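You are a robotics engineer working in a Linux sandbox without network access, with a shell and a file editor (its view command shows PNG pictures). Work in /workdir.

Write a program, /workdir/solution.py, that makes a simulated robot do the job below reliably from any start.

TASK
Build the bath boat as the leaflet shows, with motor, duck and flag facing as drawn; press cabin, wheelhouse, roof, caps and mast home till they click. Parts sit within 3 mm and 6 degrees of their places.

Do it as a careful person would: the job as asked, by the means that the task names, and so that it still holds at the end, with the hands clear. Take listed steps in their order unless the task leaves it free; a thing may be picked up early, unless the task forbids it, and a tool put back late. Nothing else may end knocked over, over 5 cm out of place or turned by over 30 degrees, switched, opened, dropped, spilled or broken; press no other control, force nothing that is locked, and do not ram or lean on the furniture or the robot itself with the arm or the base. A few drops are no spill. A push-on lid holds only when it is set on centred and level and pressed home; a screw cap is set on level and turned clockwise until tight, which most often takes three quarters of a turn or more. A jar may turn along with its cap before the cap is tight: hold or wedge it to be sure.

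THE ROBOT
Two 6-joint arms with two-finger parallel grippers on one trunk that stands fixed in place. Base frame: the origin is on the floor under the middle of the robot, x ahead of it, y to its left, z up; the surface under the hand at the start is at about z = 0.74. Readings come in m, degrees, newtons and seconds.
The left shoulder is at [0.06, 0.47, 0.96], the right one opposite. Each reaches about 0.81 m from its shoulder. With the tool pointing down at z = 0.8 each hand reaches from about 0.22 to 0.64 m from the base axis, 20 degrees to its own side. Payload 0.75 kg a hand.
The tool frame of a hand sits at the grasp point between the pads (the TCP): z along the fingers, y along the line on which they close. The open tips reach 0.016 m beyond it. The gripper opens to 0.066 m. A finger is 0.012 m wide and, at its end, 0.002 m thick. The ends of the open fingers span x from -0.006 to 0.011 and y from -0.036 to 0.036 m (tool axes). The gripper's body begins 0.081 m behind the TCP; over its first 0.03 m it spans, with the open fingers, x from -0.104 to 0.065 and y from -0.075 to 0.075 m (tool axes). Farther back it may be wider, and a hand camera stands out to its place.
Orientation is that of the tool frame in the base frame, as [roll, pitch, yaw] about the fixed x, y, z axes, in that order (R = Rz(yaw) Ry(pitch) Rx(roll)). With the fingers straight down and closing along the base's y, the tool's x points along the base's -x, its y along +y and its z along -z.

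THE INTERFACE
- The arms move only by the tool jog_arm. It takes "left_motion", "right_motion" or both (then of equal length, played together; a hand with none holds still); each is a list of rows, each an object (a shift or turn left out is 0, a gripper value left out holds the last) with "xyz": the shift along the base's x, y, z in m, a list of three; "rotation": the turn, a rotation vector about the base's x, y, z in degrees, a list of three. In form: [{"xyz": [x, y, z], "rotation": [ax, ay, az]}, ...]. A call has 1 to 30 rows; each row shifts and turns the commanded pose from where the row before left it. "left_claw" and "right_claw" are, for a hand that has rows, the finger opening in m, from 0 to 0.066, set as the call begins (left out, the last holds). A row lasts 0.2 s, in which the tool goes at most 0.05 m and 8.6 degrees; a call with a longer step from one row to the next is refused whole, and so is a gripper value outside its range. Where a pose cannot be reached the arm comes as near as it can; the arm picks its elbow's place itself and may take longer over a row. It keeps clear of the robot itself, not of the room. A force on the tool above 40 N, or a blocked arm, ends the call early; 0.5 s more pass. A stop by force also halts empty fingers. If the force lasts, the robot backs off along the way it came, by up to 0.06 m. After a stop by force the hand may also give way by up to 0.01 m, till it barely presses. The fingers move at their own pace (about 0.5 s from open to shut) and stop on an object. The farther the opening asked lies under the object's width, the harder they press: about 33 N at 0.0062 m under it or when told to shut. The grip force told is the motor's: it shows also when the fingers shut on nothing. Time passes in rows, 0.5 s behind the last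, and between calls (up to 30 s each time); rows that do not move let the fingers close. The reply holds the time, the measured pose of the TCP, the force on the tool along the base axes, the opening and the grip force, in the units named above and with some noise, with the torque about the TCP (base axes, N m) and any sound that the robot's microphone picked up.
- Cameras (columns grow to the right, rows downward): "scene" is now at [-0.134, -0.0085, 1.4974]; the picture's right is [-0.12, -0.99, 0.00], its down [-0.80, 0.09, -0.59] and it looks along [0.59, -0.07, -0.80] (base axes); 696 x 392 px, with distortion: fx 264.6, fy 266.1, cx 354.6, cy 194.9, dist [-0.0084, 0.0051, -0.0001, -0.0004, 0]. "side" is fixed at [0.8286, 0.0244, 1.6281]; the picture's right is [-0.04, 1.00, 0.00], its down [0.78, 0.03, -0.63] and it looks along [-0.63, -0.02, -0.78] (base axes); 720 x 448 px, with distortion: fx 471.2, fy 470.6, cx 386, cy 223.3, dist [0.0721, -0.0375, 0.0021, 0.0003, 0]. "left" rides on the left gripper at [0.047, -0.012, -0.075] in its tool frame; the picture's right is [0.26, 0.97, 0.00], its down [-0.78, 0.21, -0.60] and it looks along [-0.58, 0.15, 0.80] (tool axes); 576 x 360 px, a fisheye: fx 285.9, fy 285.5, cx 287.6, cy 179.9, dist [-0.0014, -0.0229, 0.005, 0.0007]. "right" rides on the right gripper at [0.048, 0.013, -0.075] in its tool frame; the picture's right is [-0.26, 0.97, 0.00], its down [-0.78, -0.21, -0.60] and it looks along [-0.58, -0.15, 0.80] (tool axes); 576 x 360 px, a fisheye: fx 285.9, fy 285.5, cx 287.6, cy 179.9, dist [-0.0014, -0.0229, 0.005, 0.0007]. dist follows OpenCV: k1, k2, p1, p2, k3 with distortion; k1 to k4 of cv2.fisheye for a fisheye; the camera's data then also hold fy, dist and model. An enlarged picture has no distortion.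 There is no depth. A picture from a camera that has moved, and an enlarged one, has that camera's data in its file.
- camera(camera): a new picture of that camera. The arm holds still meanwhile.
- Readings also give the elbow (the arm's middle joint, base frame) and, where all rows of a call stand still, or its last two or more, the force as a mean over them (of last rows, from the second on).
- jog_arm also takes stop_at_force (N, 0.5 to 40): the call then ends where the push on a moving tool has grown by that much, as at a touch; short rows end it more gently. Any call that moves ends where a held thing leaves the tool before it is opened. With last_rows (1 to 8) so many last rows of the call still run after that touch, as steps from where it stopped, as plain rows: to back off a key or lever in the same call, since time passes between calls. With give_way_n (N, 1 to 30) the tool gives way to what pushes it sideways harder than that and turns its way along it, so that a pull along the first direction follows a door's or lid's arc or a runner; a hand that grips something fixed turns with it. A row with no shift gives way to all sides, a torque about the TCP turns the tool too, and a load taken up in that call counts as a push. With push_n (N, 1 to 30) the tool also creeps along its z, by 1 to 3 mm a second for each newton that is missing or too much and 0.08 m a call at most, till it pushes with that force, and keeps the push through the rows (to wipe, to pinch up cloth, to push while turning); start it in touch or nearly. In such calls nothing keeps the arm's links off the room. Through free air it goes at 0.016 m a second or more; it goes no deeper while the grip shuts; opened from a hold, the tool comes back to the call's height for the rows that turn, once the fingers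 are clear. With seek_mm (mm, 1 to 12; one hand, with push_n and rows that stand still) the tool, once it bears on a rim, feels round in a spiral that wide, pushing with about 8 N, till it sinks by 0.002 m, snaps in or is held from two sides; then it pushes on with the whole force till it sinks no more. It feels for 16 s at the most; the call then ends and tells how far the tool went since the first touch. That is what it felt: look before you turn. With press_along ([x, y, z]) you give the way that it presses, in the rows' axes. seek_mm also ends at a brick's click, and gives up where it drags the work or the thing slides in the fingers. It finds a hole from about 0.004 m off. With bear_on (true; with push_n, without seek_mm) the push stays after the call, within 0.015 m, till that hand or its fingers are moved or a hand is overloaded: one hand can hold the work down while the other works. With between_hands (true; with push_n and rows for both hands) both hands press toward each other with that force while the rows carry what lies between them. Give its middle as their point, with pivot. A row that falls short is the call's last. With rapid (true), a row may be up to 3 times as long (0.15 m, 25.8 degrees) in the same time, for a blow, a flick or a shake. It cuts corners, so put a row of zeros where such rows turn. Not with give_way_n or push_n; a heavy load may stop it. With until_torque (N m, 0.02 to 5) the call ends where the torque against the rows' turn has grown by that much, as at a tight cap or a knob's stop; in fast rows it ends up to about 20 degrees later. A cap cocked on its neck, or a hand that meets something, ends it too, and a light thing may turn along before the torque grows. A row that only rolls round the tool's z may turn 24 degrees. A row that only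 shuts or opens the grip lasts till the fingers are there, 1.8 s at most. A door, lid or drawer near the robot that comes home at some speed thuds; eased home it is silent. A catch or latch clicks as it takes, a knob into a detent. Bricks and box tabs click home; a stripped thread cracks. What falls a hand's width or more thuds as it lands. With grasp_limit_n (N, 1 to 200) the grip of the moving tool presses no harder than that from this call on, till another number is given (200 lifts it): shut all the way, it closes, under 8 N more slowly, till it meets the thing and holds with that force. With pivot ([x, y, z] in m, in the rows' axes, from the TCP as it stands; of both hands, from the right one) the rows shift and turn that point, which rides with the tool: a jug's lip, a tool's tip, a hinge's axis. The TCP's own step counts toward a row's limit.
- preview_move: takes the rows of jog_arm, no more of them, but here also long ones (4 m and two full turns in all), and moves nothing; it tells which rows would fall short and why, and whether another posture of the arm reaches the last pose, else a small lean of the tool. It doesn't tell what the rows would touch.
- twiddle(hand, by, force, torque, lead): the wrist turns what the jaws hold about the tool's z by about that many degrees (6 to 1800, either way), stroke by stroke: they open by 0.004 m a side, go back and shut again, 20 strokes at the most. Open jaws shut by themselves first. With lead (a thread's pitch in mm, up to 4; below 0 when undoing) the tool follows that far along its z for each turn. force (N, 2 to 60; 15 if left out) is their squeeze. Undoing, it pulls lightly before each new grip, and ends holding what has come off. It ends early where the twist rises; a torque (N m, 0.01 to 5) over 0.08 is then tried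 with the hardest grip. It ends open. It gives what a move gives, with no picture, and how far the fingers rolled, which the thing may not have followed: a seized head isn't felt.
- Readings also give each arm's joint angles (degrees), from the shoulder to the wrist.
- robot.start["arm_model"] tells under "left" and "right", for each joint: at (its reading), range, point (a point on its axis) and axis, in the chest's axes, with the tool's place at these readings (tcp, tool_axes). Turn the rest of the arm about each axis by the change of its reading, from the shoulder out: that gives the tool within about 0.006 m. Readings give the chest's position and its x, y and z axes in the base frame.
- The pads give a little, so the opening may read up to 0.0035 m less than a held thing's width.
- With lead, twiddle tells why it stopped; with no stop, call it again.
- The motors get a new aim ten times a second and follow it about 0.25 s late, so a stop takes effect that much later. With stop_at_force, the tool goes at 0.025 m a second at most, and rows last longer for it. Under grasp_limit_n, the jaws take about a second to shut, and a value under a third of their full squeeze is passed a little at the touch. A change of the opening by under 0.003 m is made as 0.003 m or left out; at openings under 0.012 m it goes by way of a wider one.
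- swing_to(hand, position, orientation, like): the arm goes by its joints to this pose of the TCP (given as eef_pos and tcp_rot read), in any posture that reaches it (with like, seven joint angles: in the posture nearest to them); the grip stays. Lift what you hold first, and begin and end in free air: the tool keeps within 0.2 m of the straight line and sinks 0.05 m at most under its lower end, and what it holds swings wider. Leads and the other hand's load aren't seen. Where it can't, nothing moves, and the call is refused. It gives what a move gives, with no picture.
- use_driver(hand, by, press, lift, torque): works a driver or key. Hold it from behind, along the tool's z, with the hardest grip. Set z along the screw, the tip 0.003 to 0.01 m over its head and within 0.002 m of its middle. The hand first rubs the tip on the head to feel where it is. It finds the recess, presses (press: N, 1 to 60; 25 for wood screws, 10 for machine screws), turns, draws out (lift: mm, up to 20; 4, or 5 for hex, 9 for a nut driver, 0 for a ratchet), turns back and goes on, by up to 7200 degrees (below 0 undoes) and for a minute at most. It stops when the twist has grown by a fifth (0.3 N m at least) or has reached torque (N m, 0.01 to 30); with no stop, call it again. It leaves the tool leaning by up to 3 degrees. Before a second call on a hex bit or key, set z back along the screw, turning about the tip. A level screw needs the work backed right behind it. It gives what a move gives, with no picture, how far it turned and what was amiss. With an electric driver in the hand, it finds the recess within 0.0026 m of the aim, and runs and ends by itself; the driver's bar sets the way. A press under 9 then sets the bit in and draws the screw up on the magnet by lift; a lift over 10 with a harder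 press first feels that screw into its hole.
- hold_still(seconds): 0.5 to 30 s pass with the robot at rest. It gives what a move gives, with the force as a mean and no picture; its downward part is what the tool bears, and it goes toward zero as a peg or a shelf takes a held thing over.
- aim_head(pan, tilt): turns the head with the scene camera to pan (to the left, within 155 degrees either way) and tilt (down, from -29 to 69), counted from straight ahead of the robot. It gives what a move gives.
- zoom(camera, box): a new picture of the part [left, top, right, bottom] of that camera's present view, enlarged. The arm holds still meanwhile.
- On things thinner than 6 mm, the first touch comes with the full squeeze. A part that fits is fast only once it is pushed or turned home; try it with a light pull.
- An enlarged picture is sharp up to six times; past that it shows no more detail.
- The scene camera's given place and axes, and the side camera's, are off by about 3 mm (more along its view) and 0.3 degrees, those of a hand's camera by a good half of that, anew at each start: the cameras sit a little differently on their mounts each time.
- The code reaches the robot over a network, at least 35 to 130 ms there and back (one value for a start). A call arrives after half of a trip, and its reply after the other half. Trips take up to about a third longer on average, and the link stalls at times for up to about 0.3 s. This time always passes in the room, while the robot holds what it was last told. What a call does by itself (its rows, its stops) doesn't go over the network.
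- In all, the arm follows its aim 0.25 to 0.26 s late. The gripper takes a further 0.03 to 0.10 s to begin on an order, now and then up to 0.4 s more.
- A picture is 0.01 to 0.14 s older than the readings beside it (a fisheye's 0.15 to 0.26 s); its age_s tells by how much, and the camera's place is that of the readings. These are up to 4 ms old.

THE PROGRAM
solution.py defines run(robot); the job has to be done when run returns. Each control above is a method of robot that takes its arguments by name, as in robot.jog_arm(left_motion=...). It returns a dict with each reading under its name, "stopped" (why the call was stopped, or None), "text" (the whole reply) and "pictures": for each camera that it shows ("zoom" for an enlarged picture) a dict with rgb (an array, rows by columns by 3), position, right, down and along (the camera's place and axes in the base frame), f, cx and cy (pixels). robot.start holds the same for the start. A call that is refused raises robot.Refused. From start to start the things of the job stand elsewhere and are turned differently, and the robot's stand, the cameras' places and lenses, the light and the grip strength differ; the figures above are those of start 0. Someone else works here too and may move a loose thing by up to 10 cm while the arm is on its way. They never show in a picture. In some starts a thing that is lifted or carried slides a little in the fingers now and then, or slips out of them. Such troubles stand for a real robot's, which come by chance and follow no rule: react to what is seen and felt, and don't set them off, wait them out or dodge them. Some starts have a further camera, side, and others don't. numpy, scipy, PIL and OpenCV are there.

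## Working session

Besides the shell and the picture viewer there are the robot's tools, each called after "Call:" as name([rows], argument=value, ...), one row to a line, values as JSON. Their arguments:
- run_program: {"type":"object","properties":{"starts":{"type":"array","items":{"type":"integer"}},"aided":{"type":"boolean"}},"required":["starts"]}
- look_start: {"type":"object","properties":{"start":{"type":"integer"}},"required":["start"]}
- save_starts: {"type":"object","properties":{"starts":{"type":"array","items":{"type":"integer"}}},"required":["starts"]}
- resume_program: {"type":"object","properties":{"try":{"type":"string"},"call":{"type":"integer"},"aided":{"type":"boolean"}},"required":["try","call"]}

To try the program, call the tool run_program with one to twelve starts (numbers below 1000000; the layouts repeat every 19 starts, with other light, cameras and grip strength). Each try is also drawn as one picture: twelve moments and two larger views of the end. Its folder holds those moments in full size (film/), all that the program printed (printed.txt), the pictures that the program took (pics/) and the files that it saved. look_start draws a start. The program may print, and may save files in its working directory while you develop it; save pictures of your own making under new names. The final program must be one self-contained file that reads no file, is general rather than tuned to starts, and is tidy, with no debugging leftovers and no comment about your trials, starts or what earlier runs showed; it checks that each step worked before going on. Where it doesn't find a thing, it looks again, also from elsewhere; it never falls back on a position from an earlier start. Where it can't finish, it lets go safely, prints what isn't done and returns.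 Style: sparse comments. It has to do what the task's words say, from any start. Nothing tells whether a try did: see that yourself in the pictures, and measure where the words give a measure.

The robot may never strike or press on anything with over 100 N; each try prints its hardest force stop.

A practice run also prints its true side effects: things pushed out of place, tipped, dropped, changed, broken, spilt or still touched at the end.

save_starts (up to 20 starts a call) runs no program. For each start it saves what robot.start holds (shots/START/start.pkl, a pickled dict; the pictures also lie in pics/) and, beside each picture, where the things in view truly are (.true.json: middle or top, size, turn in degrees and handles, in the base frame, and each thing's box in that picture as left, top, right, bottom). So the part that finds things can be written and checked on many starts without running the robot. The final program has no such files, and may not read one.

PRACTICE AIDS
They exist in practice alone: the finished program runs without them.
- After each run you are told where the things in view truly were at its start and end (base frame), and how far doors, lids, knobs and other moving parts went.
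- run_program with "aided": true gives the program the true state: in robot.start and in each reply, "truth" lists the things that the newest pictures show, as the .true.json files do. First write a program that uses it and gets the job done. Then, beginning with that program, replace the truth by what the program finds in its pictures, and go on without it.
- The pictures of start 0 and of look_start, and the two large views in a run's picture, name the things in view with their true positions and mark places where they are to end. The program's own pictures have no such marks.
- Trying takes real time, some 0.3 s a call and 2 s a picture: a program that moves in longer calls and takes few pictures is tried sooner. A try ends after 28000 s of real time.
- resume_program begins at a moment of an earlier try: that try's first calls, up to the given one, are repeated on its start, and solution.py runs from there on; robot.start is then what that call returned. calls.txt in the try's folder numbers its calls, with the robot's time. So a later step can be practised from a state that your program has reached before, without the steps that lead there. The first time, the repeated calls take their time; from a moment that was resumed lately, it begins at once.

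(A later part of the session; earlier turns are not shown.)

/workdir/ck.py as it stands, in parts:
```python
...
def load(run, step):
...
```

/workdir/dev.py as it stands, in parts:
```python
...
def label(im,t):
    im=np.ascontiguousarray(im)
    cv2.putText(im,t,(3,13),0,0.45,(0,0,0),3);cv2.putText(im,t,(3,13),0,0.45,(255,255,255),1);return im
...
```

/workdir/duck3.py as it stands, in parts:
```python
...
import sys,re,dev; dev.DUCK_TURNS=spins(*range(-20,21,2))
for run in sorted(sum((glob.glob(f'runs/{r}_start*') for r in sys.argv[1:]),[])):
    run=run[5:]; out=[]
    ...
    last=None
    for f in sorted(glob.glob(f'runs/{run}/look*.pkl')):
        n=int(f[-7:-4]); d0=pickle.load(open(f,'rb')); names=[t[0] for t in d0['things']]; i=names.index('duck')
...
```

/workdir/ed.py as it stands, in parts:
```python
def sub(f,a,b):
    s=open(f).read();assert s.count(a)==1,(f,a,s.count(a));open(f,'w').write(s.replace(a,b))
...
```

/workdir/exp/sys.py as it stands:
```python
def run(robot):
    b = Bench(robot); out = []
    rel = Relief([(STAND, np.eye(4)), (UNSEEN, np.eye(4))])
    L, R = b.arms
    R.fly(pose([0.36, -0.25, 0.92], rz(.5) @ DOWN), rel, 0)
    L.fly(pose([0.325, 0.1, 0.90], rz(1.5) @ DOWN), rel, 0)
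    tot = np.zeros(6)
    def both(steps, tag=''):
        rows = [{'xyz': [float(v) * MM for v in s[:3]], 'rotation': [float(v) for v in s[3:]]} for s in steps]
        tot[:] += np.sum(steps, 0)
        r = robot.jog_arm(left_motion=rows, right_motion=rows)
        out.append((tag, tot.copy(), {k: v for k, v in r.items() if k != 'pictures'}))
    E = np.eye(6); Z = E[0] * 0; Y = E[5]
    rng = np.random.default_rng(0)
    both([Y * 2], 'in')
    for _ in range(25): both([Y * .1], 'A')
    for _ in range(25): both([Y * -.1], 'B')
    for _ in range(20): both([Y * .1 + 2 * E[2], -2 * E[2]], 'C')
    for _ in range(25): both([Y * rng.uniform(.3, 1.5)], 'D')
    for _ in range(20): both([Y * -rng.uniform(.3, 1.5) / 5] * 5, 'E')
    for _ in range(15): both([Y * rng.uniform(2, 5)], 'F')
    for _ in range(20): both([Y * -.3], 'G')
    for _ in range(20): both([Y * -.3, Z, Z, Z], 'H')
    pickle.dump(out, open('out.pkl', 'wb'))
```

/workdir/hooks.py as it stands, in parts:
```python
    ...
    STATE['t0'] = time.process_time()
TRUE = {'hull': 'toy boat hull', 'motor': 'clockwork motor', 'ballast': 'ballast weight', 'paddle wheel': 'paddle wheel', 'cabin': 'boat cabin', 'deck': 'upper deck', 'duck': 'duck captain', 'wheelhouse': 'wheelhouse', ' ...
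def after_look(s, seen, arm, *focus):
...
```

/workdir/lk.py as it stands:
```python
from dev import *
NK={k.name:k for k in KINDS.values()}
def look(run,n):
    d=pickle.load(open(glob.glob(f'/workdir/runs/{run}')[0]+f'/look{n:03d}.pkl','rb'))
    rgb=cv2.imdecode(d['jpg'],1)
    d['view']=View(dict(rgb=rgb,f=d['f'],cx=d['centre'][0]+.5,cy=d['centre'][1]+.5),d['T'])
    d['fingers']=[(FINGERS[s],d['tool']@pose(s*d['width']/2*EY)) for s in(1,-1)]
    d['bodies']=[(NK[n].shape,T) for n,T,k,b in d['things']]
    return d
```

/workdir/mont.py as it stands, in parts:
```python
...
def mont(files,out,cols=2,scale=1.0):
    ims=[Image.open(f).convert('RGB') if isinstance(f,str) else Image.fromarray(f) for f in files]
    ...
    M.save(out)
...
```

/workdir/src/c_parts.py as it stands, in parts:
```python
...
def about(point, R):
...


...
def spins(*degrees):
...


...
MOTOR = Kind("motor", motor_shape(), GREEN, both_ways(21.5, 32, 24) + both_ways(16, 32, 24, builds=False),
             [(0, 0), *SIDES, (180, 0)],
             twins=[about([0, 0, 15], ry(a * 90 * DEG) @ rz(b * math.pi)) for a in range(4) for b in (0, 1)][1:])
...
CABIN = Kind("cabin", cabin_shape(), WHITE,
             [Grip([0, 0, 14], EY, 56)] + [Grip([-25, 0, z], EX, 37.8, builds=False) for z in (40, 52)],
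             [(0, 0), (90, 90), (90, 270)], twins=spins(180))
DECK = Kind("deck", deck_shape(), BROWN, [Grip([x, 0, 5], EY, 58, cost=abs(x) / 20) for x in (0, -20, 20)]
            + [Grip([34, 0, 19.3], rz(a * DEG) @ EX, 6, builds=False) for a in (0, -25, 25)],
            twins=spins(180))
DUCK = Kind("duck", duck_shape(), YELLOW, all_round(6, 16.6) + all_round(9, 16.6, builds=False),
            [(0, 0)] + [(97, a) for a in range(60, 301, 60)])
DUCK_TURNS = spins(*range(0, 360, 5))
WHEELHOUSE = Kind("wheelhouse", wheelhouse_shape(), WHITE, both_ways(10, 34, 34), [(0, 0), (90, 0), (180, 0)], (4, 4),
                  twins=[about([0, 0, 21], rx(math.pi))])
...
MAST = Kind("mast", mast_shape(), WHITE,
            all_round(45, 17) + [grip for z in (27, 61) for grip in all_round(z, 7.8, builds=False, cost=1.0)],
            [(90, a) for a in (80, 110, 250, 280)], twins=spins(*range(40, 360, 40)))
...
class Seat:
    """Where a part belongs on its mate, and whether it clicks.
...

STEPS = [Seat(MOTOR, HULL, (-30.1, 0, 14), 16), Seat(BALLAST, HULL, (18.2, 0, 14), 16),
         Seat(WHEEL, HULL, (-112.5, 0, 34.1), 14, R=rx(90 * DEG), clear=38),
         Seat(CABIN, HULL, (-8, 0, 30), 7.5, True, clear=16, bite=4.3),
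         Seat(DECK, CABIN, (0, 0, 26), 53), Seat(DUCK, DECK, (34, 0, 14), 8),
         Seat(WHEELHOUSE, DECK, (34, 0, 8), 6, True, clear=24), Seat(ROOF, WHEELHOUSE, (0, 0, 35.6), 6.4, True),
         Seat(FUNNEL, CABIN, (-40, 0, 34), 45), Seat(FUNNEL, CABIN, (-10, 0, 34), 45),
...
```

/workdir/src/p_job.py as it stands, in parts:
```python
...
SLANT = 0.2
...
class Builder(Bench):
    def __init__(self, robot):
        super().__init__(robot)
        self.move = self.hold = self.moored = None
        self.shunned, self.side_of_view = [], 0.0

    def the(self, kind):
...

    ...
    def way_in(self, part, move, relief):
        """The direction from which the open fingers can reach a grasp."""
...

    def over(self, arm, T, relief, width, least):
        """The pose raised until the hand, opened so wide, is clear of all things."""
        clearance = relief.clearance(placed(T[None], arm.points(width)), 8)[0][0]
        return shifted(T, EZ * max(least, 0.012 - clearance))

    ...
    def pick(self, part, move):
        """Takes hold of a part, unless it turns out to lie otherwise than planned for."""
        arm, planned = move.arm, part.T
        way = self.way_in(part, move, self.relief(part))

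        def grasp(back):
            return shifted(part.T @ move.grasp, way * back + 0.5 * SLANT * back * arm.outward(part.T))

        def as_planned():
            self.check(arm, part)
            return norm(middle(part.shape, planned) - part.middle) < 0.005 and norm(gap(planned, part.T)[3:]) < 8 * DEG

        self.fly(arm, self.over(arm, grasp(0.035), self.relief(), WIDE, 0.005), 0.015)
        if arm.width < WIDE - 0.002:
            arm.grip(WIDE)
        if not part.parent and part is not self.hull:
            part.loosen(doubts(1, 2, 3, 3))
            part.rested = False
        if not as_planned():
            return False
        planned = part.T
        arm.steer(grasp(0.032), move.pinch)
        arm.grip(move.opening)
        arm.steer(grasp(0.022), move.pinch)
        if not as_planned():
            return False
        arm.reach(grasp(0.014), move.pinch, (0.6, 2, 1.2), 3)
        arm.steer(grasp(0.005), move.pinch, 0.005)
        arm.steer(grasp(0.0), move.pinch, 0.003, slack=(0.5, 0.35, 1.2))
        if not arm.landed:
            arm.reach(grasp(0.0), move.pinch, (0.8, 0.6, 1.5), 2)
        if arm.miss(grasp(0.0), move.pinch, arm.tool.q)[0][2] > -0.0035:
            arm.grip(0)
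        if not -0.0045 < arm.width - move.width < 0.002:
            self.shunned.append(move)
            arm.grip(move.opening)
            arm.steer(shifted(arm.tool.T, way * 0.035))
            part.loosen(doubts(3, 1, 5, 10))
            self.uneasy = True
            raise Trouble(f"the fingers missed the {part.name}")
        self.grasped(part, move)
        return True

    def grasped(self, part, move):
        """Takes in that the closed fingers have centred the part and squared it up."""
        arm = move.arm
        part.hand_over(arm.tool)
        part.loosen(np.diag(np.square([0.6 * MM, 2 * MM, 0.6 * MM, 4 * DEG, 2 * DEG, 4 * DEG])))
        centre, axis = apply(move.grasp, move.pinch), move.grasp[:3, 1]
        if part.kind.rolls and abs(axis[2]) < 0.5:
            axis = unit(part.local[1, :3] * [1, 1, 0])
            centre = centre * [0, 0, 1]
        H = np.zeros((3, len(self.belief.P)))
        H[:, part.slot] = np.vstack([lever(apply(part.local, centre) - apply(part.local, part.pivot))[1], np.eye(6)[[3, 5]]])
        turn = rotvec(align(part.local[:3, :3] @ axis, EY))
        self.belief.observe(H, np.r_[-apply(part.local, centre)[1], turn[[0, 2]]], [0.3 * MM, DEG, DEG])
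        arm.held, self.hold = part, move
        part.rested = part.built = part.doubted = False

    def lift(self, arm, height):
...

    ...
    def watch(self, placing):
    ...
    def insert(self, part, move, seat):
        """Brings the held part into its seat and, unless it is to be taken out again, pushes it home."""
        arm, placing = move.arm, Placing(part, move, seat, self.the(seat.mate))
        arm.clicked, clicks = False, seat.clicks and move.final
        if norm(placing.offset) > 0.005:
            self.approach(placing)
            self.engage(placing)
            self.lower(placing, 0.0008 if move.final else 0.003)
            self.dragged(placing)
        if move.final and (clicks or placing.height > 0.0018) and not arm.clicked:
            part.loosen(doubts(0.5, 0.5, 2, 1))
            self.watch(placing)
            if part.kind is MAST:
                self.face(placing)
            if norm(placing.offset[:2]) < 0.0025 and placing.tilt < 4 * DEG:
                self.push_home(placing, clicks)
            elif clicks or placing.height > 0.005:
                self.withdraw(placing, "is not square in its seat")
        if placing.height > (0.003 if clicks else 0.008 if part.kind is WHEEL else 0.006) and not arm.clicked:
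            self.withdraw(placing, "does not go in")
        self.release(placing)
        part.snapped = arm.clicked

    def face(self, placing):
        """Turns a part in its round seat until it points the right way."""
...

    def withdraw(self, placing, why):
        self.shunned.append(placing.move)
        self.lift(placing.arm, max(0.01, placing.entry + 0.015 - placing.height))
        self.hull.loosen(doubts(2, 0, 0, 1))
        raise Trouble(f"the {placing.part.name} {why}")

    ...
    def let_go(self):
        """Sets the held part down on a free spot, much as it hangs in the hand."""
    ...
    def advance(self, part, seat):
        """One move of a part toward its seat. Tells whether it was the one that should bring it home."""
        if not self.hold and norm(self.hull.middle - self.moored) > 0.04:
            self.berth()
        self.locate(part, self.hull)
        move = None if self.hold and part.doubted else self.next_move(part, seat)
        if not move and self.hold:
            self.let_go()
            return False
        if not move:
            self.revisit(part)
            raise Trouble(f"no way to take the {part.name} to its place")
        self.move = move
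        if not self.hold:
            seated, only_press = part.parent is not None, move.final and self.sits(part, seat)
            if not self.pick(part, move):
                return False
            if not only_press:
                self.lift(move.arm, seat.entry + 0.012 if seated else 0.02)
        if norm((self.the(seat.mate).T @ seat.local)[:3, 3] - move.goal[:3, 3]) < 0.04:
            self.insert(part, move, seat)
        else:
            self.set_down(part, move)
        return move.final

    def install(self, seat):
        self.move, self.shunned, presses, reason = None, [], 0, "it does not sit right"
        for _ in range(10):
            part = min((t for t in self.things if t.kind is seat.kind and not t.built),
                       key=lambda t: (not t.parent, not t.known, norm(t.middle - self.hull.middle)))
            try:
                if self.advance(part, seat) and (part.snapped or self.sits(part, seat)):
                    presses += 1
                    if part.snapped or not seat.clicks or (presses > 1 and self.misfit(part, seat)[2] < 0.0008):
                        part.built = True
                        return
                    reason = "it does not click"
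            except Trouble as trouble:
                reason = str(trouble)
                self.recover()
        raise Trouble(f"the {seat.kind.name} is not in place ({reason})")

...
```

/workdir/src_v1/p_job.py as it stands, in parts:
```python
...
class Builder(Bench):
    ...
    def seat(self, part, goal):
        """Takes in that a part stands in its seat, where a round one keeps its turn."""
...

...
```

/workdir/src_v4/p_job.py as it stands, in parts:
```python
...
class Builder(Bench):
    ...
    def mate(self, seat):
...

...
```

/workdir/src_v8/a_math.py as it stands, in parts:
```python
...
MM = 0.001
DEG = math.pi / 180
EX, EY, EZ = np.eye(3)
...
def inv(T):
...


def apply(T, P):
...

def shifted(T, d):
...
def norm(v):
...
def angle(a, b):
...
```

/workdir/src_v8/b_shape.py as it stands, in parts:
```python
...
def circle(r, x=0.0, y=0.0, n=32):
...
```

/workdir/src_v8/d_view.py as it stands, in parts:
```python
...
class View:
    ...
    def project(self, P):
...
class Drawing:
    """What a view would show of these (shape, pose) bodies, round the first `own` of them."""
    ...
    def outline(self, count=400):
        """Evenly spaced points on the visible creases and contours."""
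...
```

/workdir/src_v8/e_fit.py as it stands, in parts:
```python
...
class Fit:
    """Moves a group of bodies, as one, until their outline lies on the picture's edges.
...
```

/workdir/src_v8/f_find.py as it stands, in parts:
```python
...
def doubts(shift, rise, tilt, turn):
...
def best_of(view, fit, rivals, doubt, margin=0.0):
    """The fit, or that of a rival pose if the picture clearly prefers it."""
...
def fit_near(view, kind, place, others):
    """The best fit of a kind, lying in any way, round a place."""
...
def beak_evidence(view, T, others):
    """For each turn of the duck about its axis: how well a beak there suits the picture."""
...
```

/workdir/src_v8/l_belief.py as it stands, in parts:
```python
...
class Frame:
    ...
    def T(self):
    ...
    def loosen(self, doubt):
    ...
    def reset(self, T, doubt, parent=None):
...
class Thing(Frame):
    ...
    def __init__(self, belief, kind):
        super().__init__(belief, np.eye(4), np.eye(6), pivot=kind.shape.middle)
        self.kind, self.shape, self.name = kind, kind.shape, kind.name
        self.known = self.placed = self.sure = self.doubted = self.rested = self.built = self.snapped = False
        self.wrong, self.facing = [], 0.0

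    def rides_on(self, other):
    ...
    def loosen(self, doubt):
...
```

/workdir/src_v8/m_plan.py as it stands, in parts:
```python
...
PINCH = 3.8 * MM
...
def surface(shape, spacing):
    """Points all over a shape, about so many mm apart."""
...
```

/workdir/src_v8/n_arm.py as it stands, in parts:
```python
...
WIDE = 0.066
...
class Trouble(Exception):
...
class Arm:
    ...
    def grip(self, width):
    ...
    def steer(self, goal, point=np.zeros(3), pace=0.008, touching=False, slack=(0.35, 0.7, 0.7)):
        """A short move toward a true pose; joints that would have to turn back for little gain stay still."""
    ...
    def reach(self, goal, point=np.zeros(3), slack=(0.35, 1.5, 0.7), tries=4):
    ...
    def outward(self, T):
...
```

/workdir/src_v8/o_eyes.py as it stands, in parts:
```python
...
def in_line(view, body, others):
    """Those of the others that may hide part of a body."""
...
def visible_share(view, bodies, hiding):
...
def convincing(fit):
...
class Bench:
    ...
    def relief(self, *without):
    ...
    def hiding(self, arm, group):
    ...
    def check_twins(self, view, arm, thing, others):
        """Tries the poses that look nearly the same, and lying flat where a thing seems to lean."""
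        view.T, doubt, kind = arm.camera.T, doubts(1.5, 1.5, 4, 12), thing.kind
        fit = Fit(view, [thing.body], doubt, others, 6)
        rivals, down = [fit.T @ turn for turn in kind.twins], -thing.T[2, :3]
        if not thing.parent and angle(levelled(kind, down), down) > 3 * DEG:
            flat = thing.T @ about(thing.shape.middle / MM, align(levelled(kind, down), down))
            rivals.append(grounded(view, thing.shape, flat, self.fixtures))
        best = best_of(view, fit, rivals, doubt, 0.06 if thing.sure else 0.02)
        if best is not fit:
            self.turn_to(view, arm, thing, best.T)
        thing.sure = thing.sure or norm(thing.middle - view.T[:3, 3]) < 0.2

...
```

```bash
cd /workdir && export OMP_NUM_THREADS=1 OPENBLAS_NUM_THREADS=1 && cat > duck4.py <<'E'
from lk import *
import sys,re
ims=[]
for run in sorted(sum((glob.glob(f'runs/{r}_start*') for r in sys.argv[1:]),[])):
    run=run[5:]
    for f in sorted(glob.glob(f'runs/{run}/look*.pkl')):
        n=int(f[-7:-4]); d0=pickle.load(open(f,'rb')); names=[t[0] for t in d0['things']]; i=names.index('duck')
        if d0['held']!=names.index('wheelhouse'): continue
        deck=d0['things'][1][1]; off=(inv(deck@STEPS[6].local)@d0['things'][d0['held']][1])[:3,3]
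        if norm(off)>0.004: continue
        d=look(run,n); view=d['view']; T=deck@STEPS[5].local
        others=in_line(view,(DUCK.shape,T),[b for k,b in enumerate(d['bodies']) if k!=i and d['things'][k][2]]+d['fingers'])
        fit=Fit(view,[(DUCK.shape,T)],doubts(0.7,0.3,1,0.01),others,6)
        ev=beak_evidence(view,fit.T,others); k=ev.argmax(); eye=apply(inv(T),view.T[:3,3])
        print(run,n,f'eye az {np.degrees(np.arctan2(eye[1],eye[0])):.0f} el {np.degrees(np.arctan2(eye[2]-.018,norm(eye[:2]))):.0f} fit {fit.edges:.2f} best {(k*5+180)%360-180} {ev.max():.2f}',np.round(ev[[-3,-2,-1,0,1,2,3]],2))
        dist=norm(eye); uv=view.project(apply(T,[3,0,16]*np.array(MM)))[0]; r=int(18*MM*view.f/dist)
        o=Drawing(view,[(DUCK.shape,fit.T)]+others,1,200).outline(150)
        S=180/(2*r); M=np.array([[S,0,90-uv[0]*S],[0,S,90-uv[1]*S]])
        im=cv2.warpAffine(np.ascontiguousarray(view.rgb),M,(180,180),flags=cv2.INTER_CUBIC)
        for p in view.project(o.P)[0]: cv2.circle(im,tuple(((p*S+M[:,2])*16).astype(int)),8,(0,255,255),-1,cv2.LINE_AA,4)
        ims.append(label(im,run[:3]+run[-3:]))
mont(ims[:40],'t.png',8)
E
python3 duck4.py 034 029 030 020
```

```text
020_start31 66 eye az -168 el 48 fit 0.49 best 0 0.00 [-0.03 -0.01  0.    0.    0.    0.    0.  ]
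020_start32 72 eye az 116 el 82 fit 0.46 best 5 0.28 [0.13 0.16 0.18 0.23 0.28 0.23 0.16]
020_start33 77 eye az 111 el 81 fit 0.46 best -5 0.35 [0.18 0.28 0.35 0.3  0.19 0.13 0.07]
020_start34 84 eye az -162 el 57 fit 0.31 best 10 0.00 [-0.12 -0.08 -0.05 -0.01 -0.    0.    0.  ]
020_start35 71 eye az 22 el 68 fit 0.32 best -10 0.13 [ 0.07  0.13  0.07 -0.03 -0.07 -0.11 -0.18]
020_start37 94 eye az 116 el 80 fit 0.52 best 5 0.29 [0.12 0.15 0.21 0.29 0.29 0.19 0.13]
020_start38 84 eye az 113 el 82 fit 0.46 best 0 0.23 [0.05 0.11 0.16 0.23 0.2  0.11 0.05]
020_start39 84 eye az 107 el 80 fit 0.47 best 0 0.25 [0.09 0.13 0.19 0.25 0.25 0.15 0.1 ]
020_start40 76 eye az -14 el 59 fit 0.31 best 30 0.00 [-0.01 -0.01 -0.01 -0.01 -0.01 -0.01 -0.01]
020_start41 87 eye az 54 el 78 fit 0.44 best 0 0.27 [0.13 0.16 0.2  0.27 0.22 0.13 0.07]
029_start43 86 eye az -165 el 58 fit 0.36 best 10 0.00 [-0.08 -0.07 -0.04 -0.01 -0.    0.    0.  ]
029_start44 76 eye az -163 el 63 fit 0.32 best 145 -0.00 [-0.14 -0.12 -0.11 -0.08 -0.07 -0.06 -0.05]
029_start45 74 eye az 121 el 79 fit 0.50 best 0 0.27 [0.02 0.1  0.21 0.27 0.21 0.09 0.  ]
029_start46 71 eye az 101 el 80 fit 0.49 best 0 0.31 [0.08 0.14 0.22 0.31 0.28 0.16 0.12]
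029_start47 86 eye az 117 el 82 fit 0.47 best 0 0.29 [0.11 0.16 0.25 0.29 0.24 0.18 0.13]
029_start49 61 eye az 104 el 82 fit 0.46 best 0 0.27 [0.03 0.11 0.2  0.27 0.25 0.16 0.1 ]
029_start50 64 eye az -163 el 58 fit 0.34 best 15 0.00 [-0.12 -0.09 -0.04 -0.02 -0.01 -0.    0.  ]
029_start51 70 eye az 109 el 81 fit 0.49 best 0 0.30 [0.17 0.19 0.23 0.3  0.26 0.18 0.14]
029_start52 75 eye az 103 el 81 fit 0.51 best 0 0.34 [0.15 0.22 0.32 0.34 0.23 0.13 0.07]
029_start53 86 eye az -162 el 57 fit 0.30 best 15 0.00 [-0.12 -0.08 -0.04 -0.02 -0.01 -0.    0.  ]
029_start54 75 eye az 26 el 69 fit 0.31 best 0 0.05 [-0.05 -0.02  0.03  0.05 -0.04 -0.09 -0.14]
030_start48 92 eye az 105 el 81 fit 0.46 best 5 0.26 [0.06 0.11 0.15 0.23 0.26 0.15 0.08]
030_start53 92 eye az -164 el 51 fit 0.33 best 115 0.00 [-0.08 -0.03 -0.    0.    0.    0.    0.  ]
030_start54 69 eye az 25 el 68 fit 0.32 best 0 0.05 [-0.06 -0.01  0.04  0.05 -0.03 -0.08 -0.12]
034_start67 79 eye az 118 el 80 fit 0.52 best 0 0.24 [0.09 0.11 0.19 0.24 0.21 0.14 0.1 ]
034_start68 60 eye az 112 el 82 fit 0.49 best 5 0.27 [0.13 0.17 0.2  0.27 0.27 0.18 0.12]
034_start69 63 eye az -167 el 46 fit 0.51 best 0 0.00 [-0.03 -0.01  0.    0.    0.    0.    0.  ]
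034_start70 75 eye az 19 el 56 fit 0.34 best 0 0.02 [ 0.    0.01  0.02  0.02  0.01 -0.01 -0.01]
034_start71 72 eye az 112 el 81 fit 0.47 best -10 0.31 [0.23 0.31 0.31 0.21 0.15 0.08 0.03]
034_start72 84 eye az -164 el 48 fit 0.36 best 0 0.00 [-0.07 -0.01 -0.    0.    0.    0.    0.  ]
034_start74 83 eye az 110 el 80 fit 0.47 best 0 0.27 [0.08 0.14 0.19 0.27 0.25 0.15 0.1 ]
034_start75 80 eye az 102 el 80 fit 0.52 best 0 0.27 [0.12 0.16 0.21 0.27 0.2  0.12 0.08]
034_start76 80 eye az 114 el 82 fit 0.48 best 0 0.23 [0.07 0.1  0.15 0.23 0.19 0.12 0.08]
034_start77 78 eye az 106 el 80 fit 0.52 best 0 0.27 [0.12 0.15 0.21 0.27 0.22 0.13 0.11]
034_start78 101 eye az -14 el 58 fit 0.29 best 160 0.00 [-0.01 -0.01 -0.   -0.01 -0.   -0.   -0.  ]
```

View /workdir/t.png

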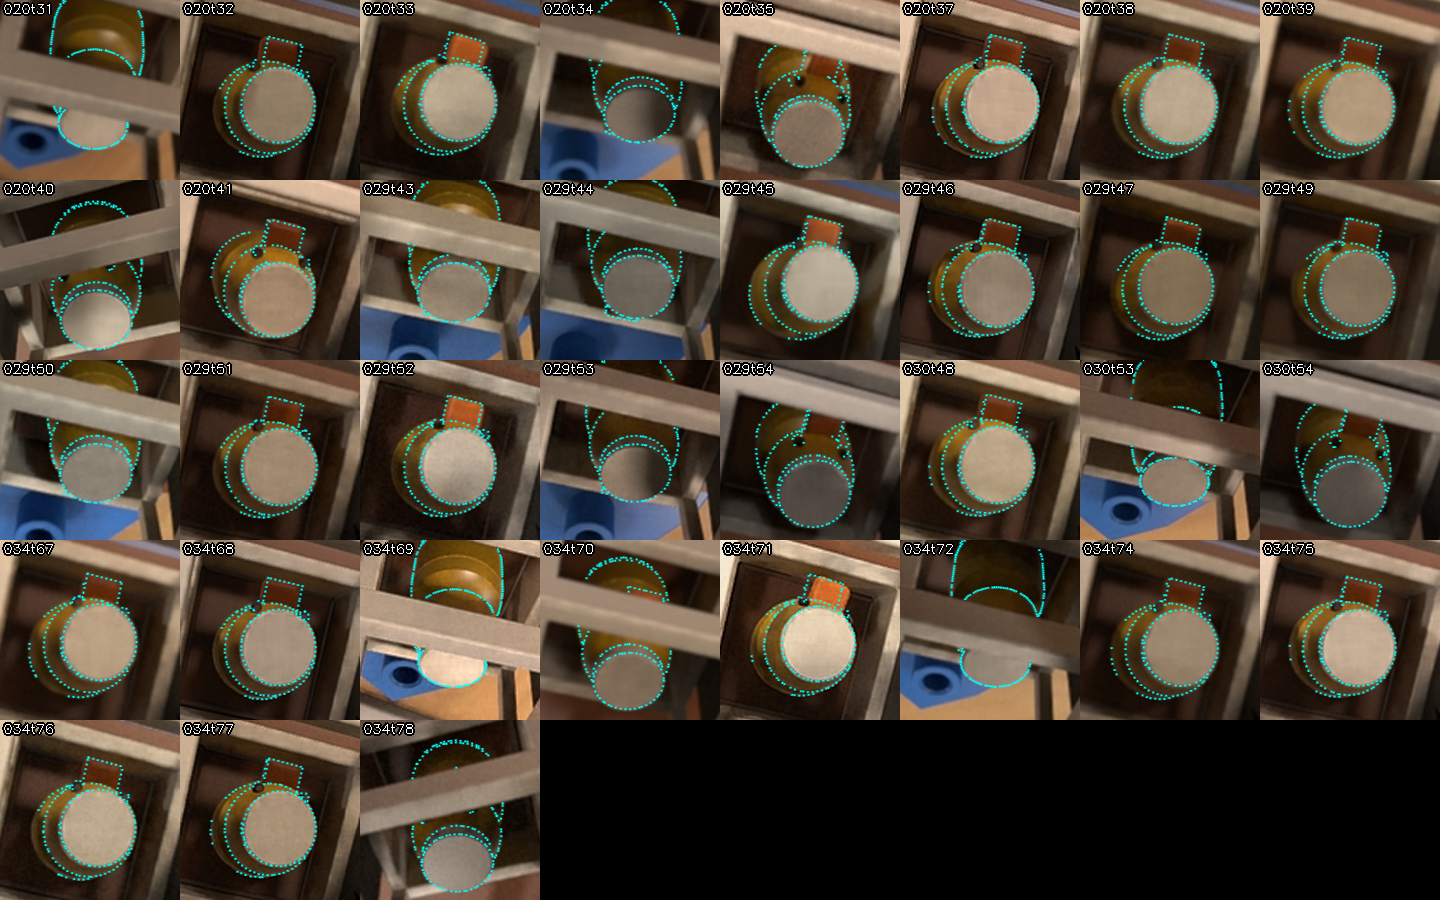

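```bash
cd /workdir && export OMP_NUM_THREADS=1 OPENBLAS_NUM_THREADS=1 && python3 - <<'E'
from ed import sub
sub('src/c_parts.py','''             [(0, 0), (90, 90), (90, 270)], twins=spins(180))''',
'''             [(0, 0), (90, 90), (90, 270)], twins=spins(180) + [about([0, 0, 13], turn(math.pi)) for turn in (rx, ry)])''')
sub('src/c_parts.py','''STEPS = [Seat(MOTOR''','''DUCK_SEAT = Seat(DUCK, DECK, (34, 0, 14), 8)
STEPS = [Seat(MOTOR''')
sub('src/c_parts.py','''53), Seat(DUCK, DECK, (34, 0, 14), 8),''','''53), DUCK_SEAT,''')
sub('src/l_belief.py','''        self.wrong, self.facing = [], 0.0
''','''        self.wrong, self.facing, self.missed = [], 0.0, False
''')
sub('src/o_eyes.py','''        """Tries the poses that look nearly the same, and lying flat where a thing seems to lean."""''',
'''        """Tries the poses that look nearly the same, lying flat where a thing seems to lean, and all after a missed grasp."""''')
sub('src/o_eyes.py','''        best = best_of(view, fit, rivals, doubt, 0.06 if thing.sure else 0.02)''','''        if thing.missed and not thing.parent:
            rivals.append(fit_near(view, kind, thing.middle, self.fixtures + others).T)
        best = best_of(view, fit, rivals, doubt, 0.06 if thing.sure else 0.02)''')
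f='src/p_job.py'
sub(f,'''        self.shunned, self.side_of_view = [], 0.0
''','''        self.shunned, self.side_of_view, self.retakes = [], 0.0, 0
''')
sub(f,'''    def over(self, arm, T, relief, width, least):''','''    def standoff(self, part, move, way):
        """How far back from a grasp the fingertips are still clear of the part."""
        up = (part.T @ move.grasp)[:3, :3].T @ way
        P = apply(inv(move.grasp), surface(part.shape, 2.5)) - [PINCH, 0, 0.016]
        beside = (np.abs(np.abs(P[:, 1]) - move.width / 2) < 0.003) & (np.abs(P @ np.cross(up, EY)) < 0.012)
        return np.clip((P[beside] @ up).max(initial=0) + 0.001, 0.014, 0.04)

    def over(self, arm, T, relief, width, least):''')
sub(f,'''        way = self.way_in(part, move, self.relief(part))

        def grasp(back):
            return shifted(part.T @ move.grasp, way * back + 0.5 * SLANT * back * arm.outward(part.T))
''','''        way = self.way_in(part, move, self.relief(part))
        near = self.standoff(part, move, way)

        def grasp(back):
            return shifted(part.T @ move.grasp, back * (way + 0.0014 / near * arm.outward(part.T)))
''')
sub(f,'grasp(0.035), self.relief(), WIDE','grasp(near + 0.021), self.relief(), WIDE')
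sub(f,'''        arm.steer(grasp(0.032), move.pinch)
        arm.grip(move.opening)
        arm.steer(grasp(0.022), move.pinch)
''','''        arm.steer(grasp(near + 0.018), move.pinch)
        arm.grip(move.opening)
        arm.steer(grasp(near + 0.008), move.pinch)
''')
sub(f,'''        arm.reach(grasp(0.014), move.pinch, (0.6, 2, 1.2), 3)
        arm.steer(grasp(0.005), move.pinch, 0.005)
        arm.steer(grasp(0.0), move.pinch, 0.003, slack=(0.5, 0.35, 1.2))
        if not arm.landed:
''','''        arm.reach(grasp(near), move.pinch, (0.6, 2, 1.2), 3)
        for back in np.linspace(near, 0.005, math.ceil(near / 0.015) + 1)[1:]:
            if not arm.landed:
                arm.steer(grasp(back), move.pinch, 0.005)
        if not arm.landed:
            arm.steer(grasp(0.0), move.pinch, 0.003, slack=(0.5, 0.35, 1.2))
        if not arm.landed:
''')
sub(f,'''            self.uneasy = True
            raise Trouble(f"the fingers missed''','''            self.uneasy = part.missed = True
            raise Trouble(f"the fingers missed''')
sub(f,'''        part.rested = part.built = part.doubted = False''','''        part.rested = part.built = part.doubted = part.missed = False''')
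sub(f,'''        if move.final and (clicks or placing.height > 0.0018) and not arm.clicked:
            part.loosen(doubts(0.5, 0.5, 2, 1))
            self.watch(placing)
            if part.kind is MAST:
                self.face(placing)
''','''        if move.final and (clicks or part.kind is DUCK or placing.height > 0.0018) and not arm.clicked:
            part.loosen(doubts(0.5, 0.5, 2, 1))
            self.watch(placing)
            if part.kind in (DUCK, MAST):
                self.face(placing)
            if part.kind is WHEELHOUSE and self.retakes < 2:
                self.mind_duck(placing)
''')
sub(f,'''    def withdraw(self, placing, why):
        self.shunned.append(placing.move)
        self.lift(placing.arm, max(0.01, placing.entry + 0.015 - placing.height))
''','''    def mind_duck(self, placing):
        """The wheelhouse can brush the beak on its way down; then it comes off again, and the duck is set anew."""
        duck, view = self.the(DUCK), self.view
        view.T = placing.arm.camera.T
        others = in_line(view, duck.body, [t.body for t in self.hiding(placing.arm, [duck])])
        ahead = Fit(view, [(duck.shape, placing.mate.T @ DUCK_SEAT.local)], doubts(0.7, 0.3, 1, 0.01), others, 6).T
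        evidence = beak_evidence(view, ahead, others)
        if evidence.max() > max(evidence[0] + 0.04, 0.12):
            duck.reset(ahead @ DUCK_TURNS[evidence.argmax()], doubts(0.6, 0.5, 1.5, 4), placing.mate)
            duck.built, duck.facing = False, 0.0
            self.retakes += 1
            self.withdraw(placing, "has turned the duck")

    def withdraw(self, placing, why):
        self.shunned.append(placing.move)
        self.lift(placing.arm, max(0.01, placing.clear + 0.015 - placing.height))
''')
sub(f,'''self.lift(move.arm, seat.entry + 0.012 if seated else 0.02)''','''self.lift(move.arm, seat.clear + 0.012 if seated else 0.02)''')
sub(f,'''            try:
                if self.advance(part, seat) and''','''            try:
                if seat.kind is WHEELHOUSE and not self.the(DUCK).built:
                    if self.hold:
                        self.let_go()
                    self.install(DUCK_SEAT)
                if self.advance(part, seat) and''')
E
cat > cab.py <<'E'
from lk import *
import sys
n_all=0; flips=[]
for run in sorted(sum((glob.glob(f'runs/{r}_start*') for r in sys.argv[1:]),[])):
    run=run[5:]
    for f in sorted(glob.glob(f'runs/{run}/look*.pkl')):
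        n=int(f[-7:-4]); d0=pickle.load(open(f,'rb')); names=[t[0] for t in d0['things']]; i=names.index('cabin')
        _,T,k,b=d0['things'][i]
        if b: break
        if not k or norm(T[:3,3]-d0['T'][:3,3])>0.36: continue
        d=look(run,n); view=d['view']
        others=in_line(view,(CABIN.shape,T),[b for k,b in enumerate(d['bodies']) if k!=i and d['things'][k][2]]+d['fingers'])
        if visible_share(view,[(CABIN.shape,T)],others)<0.7: continue
        doubt=doubts(1.5,1.5,4,12); fit=Fit(view,[(CABIN.shape,T)],doubt,others,6)
        if not convincing(fit): continue
        sc=[f.edges+.6*f.paint for f in [fit]+[Fit(view,[(CABIN.shape,fit.T@t)],doubt,others,6) for t in CABIN.twins]]
        n_all+=1; m=np.array(sc[1:])-sc[0]
        if m.max()>-0.05: print(run,n,'held'*(d['held']==i),f'tilt {angle(T[:3,2],EZ)/DEG:.0f} dist {norm(T[:3,3]-view.T[:3,3]):.2f} e{fit.edges:.2f}',np.round(m,2),flush=True)
print(n_all)
E
(timeout 560 python3 cab.py 034 031 > a.txt &  timeout 560 python3 cab.py 030 029 020 > b.txt; wait); cat a.txt b.txt
```

```text
031_start48 42  tilt 90 dist 0.16 e0.57 [-0.08 -0.1  -0.04]
034_start67 27  tilt 90 dist 0.15 e0.60 [-0.05 -0.27 -0.17]
034_start67 46  tilt 90 dist 0.14 e0.74 [-0.04 -0.25 -0.26]
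034_start69 28  tilt 0 dist 0.20 e0.63 [-0.02 -0.2  -0.19]
034_start70 33  tilt 0 dist 0.20 e0.57 [-0.04 -0.18 -0.18]
034_start72 40  tilt 0 dist 0.18 e0.66 [-0.04 -0.17 -0.16]
034_start73 3  tilt 90 dist 0.22 e0.48 [ 0.01 -0.09  0.01]
034_start73 4  tilt 90 dist 0.29 e0.40 [-0.04  0.07 -0.05]
034_start73 12  tilt 90 dist 0.22 e0.39 [-0.06 -0.08  0.02]
034_start73 14  tilt 90 dist 0.24 e0.46 [-0.06  0.25 -0.12]
034_start73 33  tilt 90 dist 0.16 e0.39 [-0.08  0.21  0.21]
034_start73 34  tilt 90 dist 0.15 e0.35 [-0.02  0.26  0.27]
034_start73 35  tilt 90 dist 0.14 e0.59 [-0.1  -0.08  0.14]
034_start73 36  tilt 90 dist 0.16 e0.42 [0.07 0.21 0.21]
034_start73 38  tilt 90 dist 0.15 e0.63 [-0.21  0.17 -0.13]
034_start73 39  tilt 90 dist 0.15 e0.58 [-0.1  -0.06  0.14]
034_start73 40  tilt 90 dist 0.15 e0.64 [-0.2   0.13 -0.14]
034_start73 41  tilt 90 dist 0.15 e0.58 [-0.06 -0.01  0.13]
034_start73 42  tilt 90 dist 0.15 e0.64 [-0.19  0.13 -0.12]
034_start73 43  tilt 90 dist 0.15 e0.58 [-0.09 -0.04  0.13]
034_start73 44  tilt 90 dist 0.15 e0.64 [-0.19  0.13 -0.14]
034_start74 22  tilt 0 dist 0.24 e0.76 [-0.03 -0.25 -0.25]
034_start74 46  tilt 0 dist 0.20 e0.60 [ 0.   -0.18 -0.18]
034_start75 5  tilt 90 dist 0.25 e0.69 [-0.34 -0.19  0.04]
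034_start78 67 held tilt 2 dist 0.12 e0.37 [-0.15 -0.05 -0.02]
034_start78 68 held tilt 1 dist 0.12 e0.33 [-0.16 -0.05 -0.05]
168
020_start31 29  tilt 0 dist 0.20 e0.61 [-0.01 -0.18 -0.18]
020_start32 34  tilt 0 dist 0.20 e0.64 [-0.02 -0.19 -0.19]
020_start34 39  tilt 0 dist 0.18 e0.68 [-0.02 -0.17 -0.19]
020_start37 5  tilt 90 dist 0.26 e0.72 [-0.32 -0.08 -0.03]
020_start37 38  tilt 90 dist 0.14 e0.63 [-0.04 -0.05 -0.15]
029_start43 24  tilt 0 dist 0.24 e0.59 [-0.04 -0.23 -0.35]
029_start43 39  tilt 0 dist 0.20 e0.62 [ 0.01 -0.15 -0.16]
029_start48 12  tilt 90 dist 0.28 e0.59 [-0.01 -0.13 -0.06]
029_start48 17  tilt 90 dist 0.27 e0.57 [-0.01 -0.26 -0.17]
029_start48 20  tilt 90 dist 0.27 e0.61 [ 0.01 -0.12 -0.09]
029_start48 26  tilt 90 dist 0.19 e0.76 [-0.02 -0.51 -0.43]
029_start48 28  tilt 90 dist 0.20 e0.62 [-0.15 -0.3   0.  ]
029_start48 43  tilt 90 dist 0.14 e0.71 [-0.03 -0.24 -0.23]
029_start49 4  tilt 0 dist 0.25 e0.55 [-0.04 -0.2  -0.23]
029_start50 28  tilt 0 dist 0.20 e0.54 [-0.01 -0.16 -0.16]
029_start51 3  tilt 0 dist 0.26 e0.73 [ 0.03 -0.21 -0.2 ]
029_start53 41  tilt 0 dist 0.18 e0.70 [-0.03 -0.17 -0.17]
030_start48 25  tilt 90 dist 0.19 e0.62 [-0.24 -0.04 -0.36]
030_start53 4  tilt 0 dist 0.24 e0.79 [-0.04 -0.29 -0.32]
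295
```

```bash
cd /workdir && ls && cat mk.sh && wc -l src/*.py && cat exp/all.py && diff -r src_v8 src
```

```text
a.txt
an1.py
an2.py
an3.py
an4.py
an5.py
arm1.pkl
arm1.py
armfit.py
b.txt
bias.py
cab.py
calib0.py
calib1.py
chk.py
ck.py
col0.py
col1.py
creep.py
creep2.py
creep3.py
ctl.py
ctl2.py
ctl3.py
ctl4.py
ctl5.py
ctl6.py
ctl7.py
d30.txt
d34.txt
det1.py
dev.py
ds.py
duck.py
duck2.py
duck3.py
duck4.py
e032.txt
e034.txt
ed.py
eng.py
exp
fingfit.py
fitall.py
fmask.py
fr.py
fr2.py
hooks.py
hooks_names.py
hull0.pkl
hullmove.py
inhand.py
jolt.py
jumps.py
kin0.py
lg.sh
lk.py
mc.log
mc.pkl
mc.py
mem.py
mk.sh
mont.py
moved.py
ov.py
par.json
parfit.py
parts0.pkl
pics
pk.py
pl.py
plan1.py
plot.py
refine.py
rev.py
runs
sa.log
sa.pkl
sagr.py
sb.log
sb.pkl
sc.py
sc2.py
seats.py
shots
showtrue.py
sm.py
snd.py
sol_020.py
sol_029.py
sol_030.py
sol_032.py
solution.py
src
src_v1
src_v2
src_v3
src_v4
src_v5
src_v6
src_v7
src_v8
start0
sw.py
sw2.py
sw3.py
sw4.py
sw5.py
t.png
t.py
t2.png
tri.py
trk.py
trk2.py
truthlib.py
tw.py
twins.py
wheel2.py
wheelstat.py
why2.py
why3.py
#!/bin/bash
# dev build: pieces, an optional override, hooks
cd /workdir; cat src/*.py $1 hooks.py > solution.py; python -c "import ast;ast.parse(open('solution.py').read())"
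   103 src/a_math.py
   108 src/b_shape.py
    59 src/c_colour.py
   276 src/c_parts.py
   204 src/d_view.py
   112 src/e_fit.py
   152 src/f_find.py
    54 src/k_kin.py
   138 src/l_belief.py
   274 src/m_plan.py
   212 src/n_arm.py
   412 src/o_eyes.py
   538 src/p_job.py
  2642 total
def build(self):
    self.survey(); self.caution = 0; self.berth()
    for seat in STEPS:
        try: self.install(seat)
        except Trouble as t:
            print("FAILED", t)
            if self.hold or seat.kind in (CABIN, DECK): raise
Builder.build=build
diff -r src_v8/c_parts.py src/c_parts.py
235c235
<              [(0, 0), (90, 90), (90, 270)], twins=spins(180))
---
>              [(0, 0), (90, 90), (90, 270)], twins=spins(180) + [about([0, 0, 13], turn(math.pi)) for turn in (rx, ry)])
267a268
> DUCK_SEAT = Seat(DUCK, DECK, (34, 0, 14), 8)
271c272
<          Seat(DECK, CABIN, (0, 0, 26), 53), Seat(DUCK, DECK, (34, 0, 14), 8),
---
>          Seat(DECK, CABIN, (0, 0, 26), 53), DUCK_SEAT,
diff -r src_v8/l_belief.py src/l_belief.py
122c122
<         self.wrong, self.facing = [], 0.0
---
>         self.wrong, self.facing, self.missed = [], 0.0, False
diff -r src_v8/o_eyes.py src/o_eyes.py
337c337
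<         """Tries the poses that look nearly the same, and lying flat where a thing seems to lean."""
---
>         """Tries the poses that look nearly the same, lying flat where a thing seems to lean, and all after a missed grasp."""
343a344,345
>         if thing.missed and not thing.parent:
>             rivals.append(fit_near(view, kind, thing.middle, self.fixtures + others).T)
diff -r src_v8/p_job.py src/p_job.py
51c51
<         self.shunned, self.side_of_view = [], 0.0
---
>         self.shunned, self.side_of_view, self.retakes = [], 0.0, 0
102a103,109
>     def standoff(self, part, move, way):
>         """How far back from a grasp the fingertips are still clear of the part."""
>         up = (part.T @ move.grasp)[:3, :3].T @ way
>         P = apply(inv(move.grasp), surface(part.shape, 2.5)) - [PINCH, 0, 0.016]
>         beside = (np.abs(np.abs(P[:, 1]) - move.width / 2) < 0.003) & (np.abs(P @ np.cross(up, EY)) < 0.012)
>         return np.clip((P[beside] @ up).max(initial=0) + 0.001, 0.014, 0.04)
> 
131a139
>         near = self.standoff(part, move, way)
134c142
<             return shifted(part.T @ move.grasp, way * back + 0.5 * SLANT * back * arm.outward(part.T))
---
>             return shifted(part.T @ move.grasp, back * (way + 0.0014 / near * arm.outward(part.T)))
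140c148
<         self.fly(arm, self.over(arm, grasp(0.035), self.relief(), WIDE, 0.005), 0.015)
---
>         self.fly(arm, self.over(arm, grasp(near + 0.021), self.relief(), WIDE, 0.005), 0.015)
149c157
<         arm.steer(grasp(0.032), move.pinch)
---
>         arm.steer(grasp(near + 0.018), move.pinch)
151c159
<         arm.steer(grasp(0.022), move.pinch)
---
>         arm.steer(grasp(near + 0.008), move.pinch)
154,156c162,167
<         arm.reach(grasp(0.014), move.pinch, (0.6, 2, 1.2), 3)
<         arm.steer(grasp(0.005), move.pinch, 0.005)
<         arm.steer(grasp(0.0), move.pinch, 0.003, slack=(0.5, 0.35, 1.2))
---
>         arm.reach(grasp(near), move.pinch, (0.6, 2, 1.2), 3)
>         for back in np.linspace(near, 0.005, math.ceil(near / 0.015) + 1)[1:]:
>             if not arm.landed:
>                 arm.steer(grasp(back), move.pinch, 0.005)
>         if not arm.landed:
>             arm.steer(grasp(0.0), move.pinch, 0.003, slack=(0.5, 0.35, 1.2))
166c177
<             self.uneasy = True
---
>             self.uneasy = part.missed = True
185c196
<         part.rested = part.built = part.doubted = False
---
>         part.rested = part.built = part.doubted = part.missed = False
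235c246
<         if move.final and (clicks or placing.height > 0.0018) and not arm.clicked:
---
>         if move.final and (clicks or part.kind is DUCK or placing.height > 0.0018) and not arm.clicked:
238c249
<             if part.kind is MAST:
---
>             if part.kind in (DUCK, MAST):
239a251,252
>             if part.kind is WHEELHOUSE and self.retakes < 2:
>                 self.mind_duck(placing)
258a272,284
>     def mind_duck(self, placing):
>         """The wheelhouse can brush the beak on its way down; then it comes off again, and the duck is set anew."""
>         duck, view = self.the(DUCK), self.view
>         view.T = placing.arm.camera.T
>         others = in_line(view, duck.body, [t.body for t in self.hiding(placing.arm, [duck])])
>         ahead = Fit(view, [(duck.shape, placing.mate.T @ DUCK_SEAT.local)], doubts(0.7, 0.3, 1, 0.01), others, 6).T
>         evidence = beak_evidence(view, ahead, others)
>         if evidence.max() > max(evidence[0] + 0.04, 0.12):
>             duck.reset(ahead @ DUCK_TURNS[evidence.argmax()], doubts(0.6, 0.5, 1.5, 4), placing.mate)
>             duck.built, duck.facing = False, 0.0
>             self.retakes += 1
>             self.withdraw(placing, "has turned the duck")
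> 
261c287
<         self.lift(placing.arm, max(0.01, placing.entry + 0.015 - placing.height))
---
>         self.lift(placing.arm, max(0.01, placing.clear + 0.015 - placing.height))
457c483
<                 self.lift(move.arm, seat.entry + 0.012 if seated else 0.02)
---
>                 self.lift(move.arm, seat.clear + 0.012 if seated else 0.02)
469a496,499
>                 if seat.kind is WHEELHOUSE and not self.the(DUCK).built:
>                     if self.hold:
>                         self.let_go()
>                     self.install(DUCK_SEAT)
```

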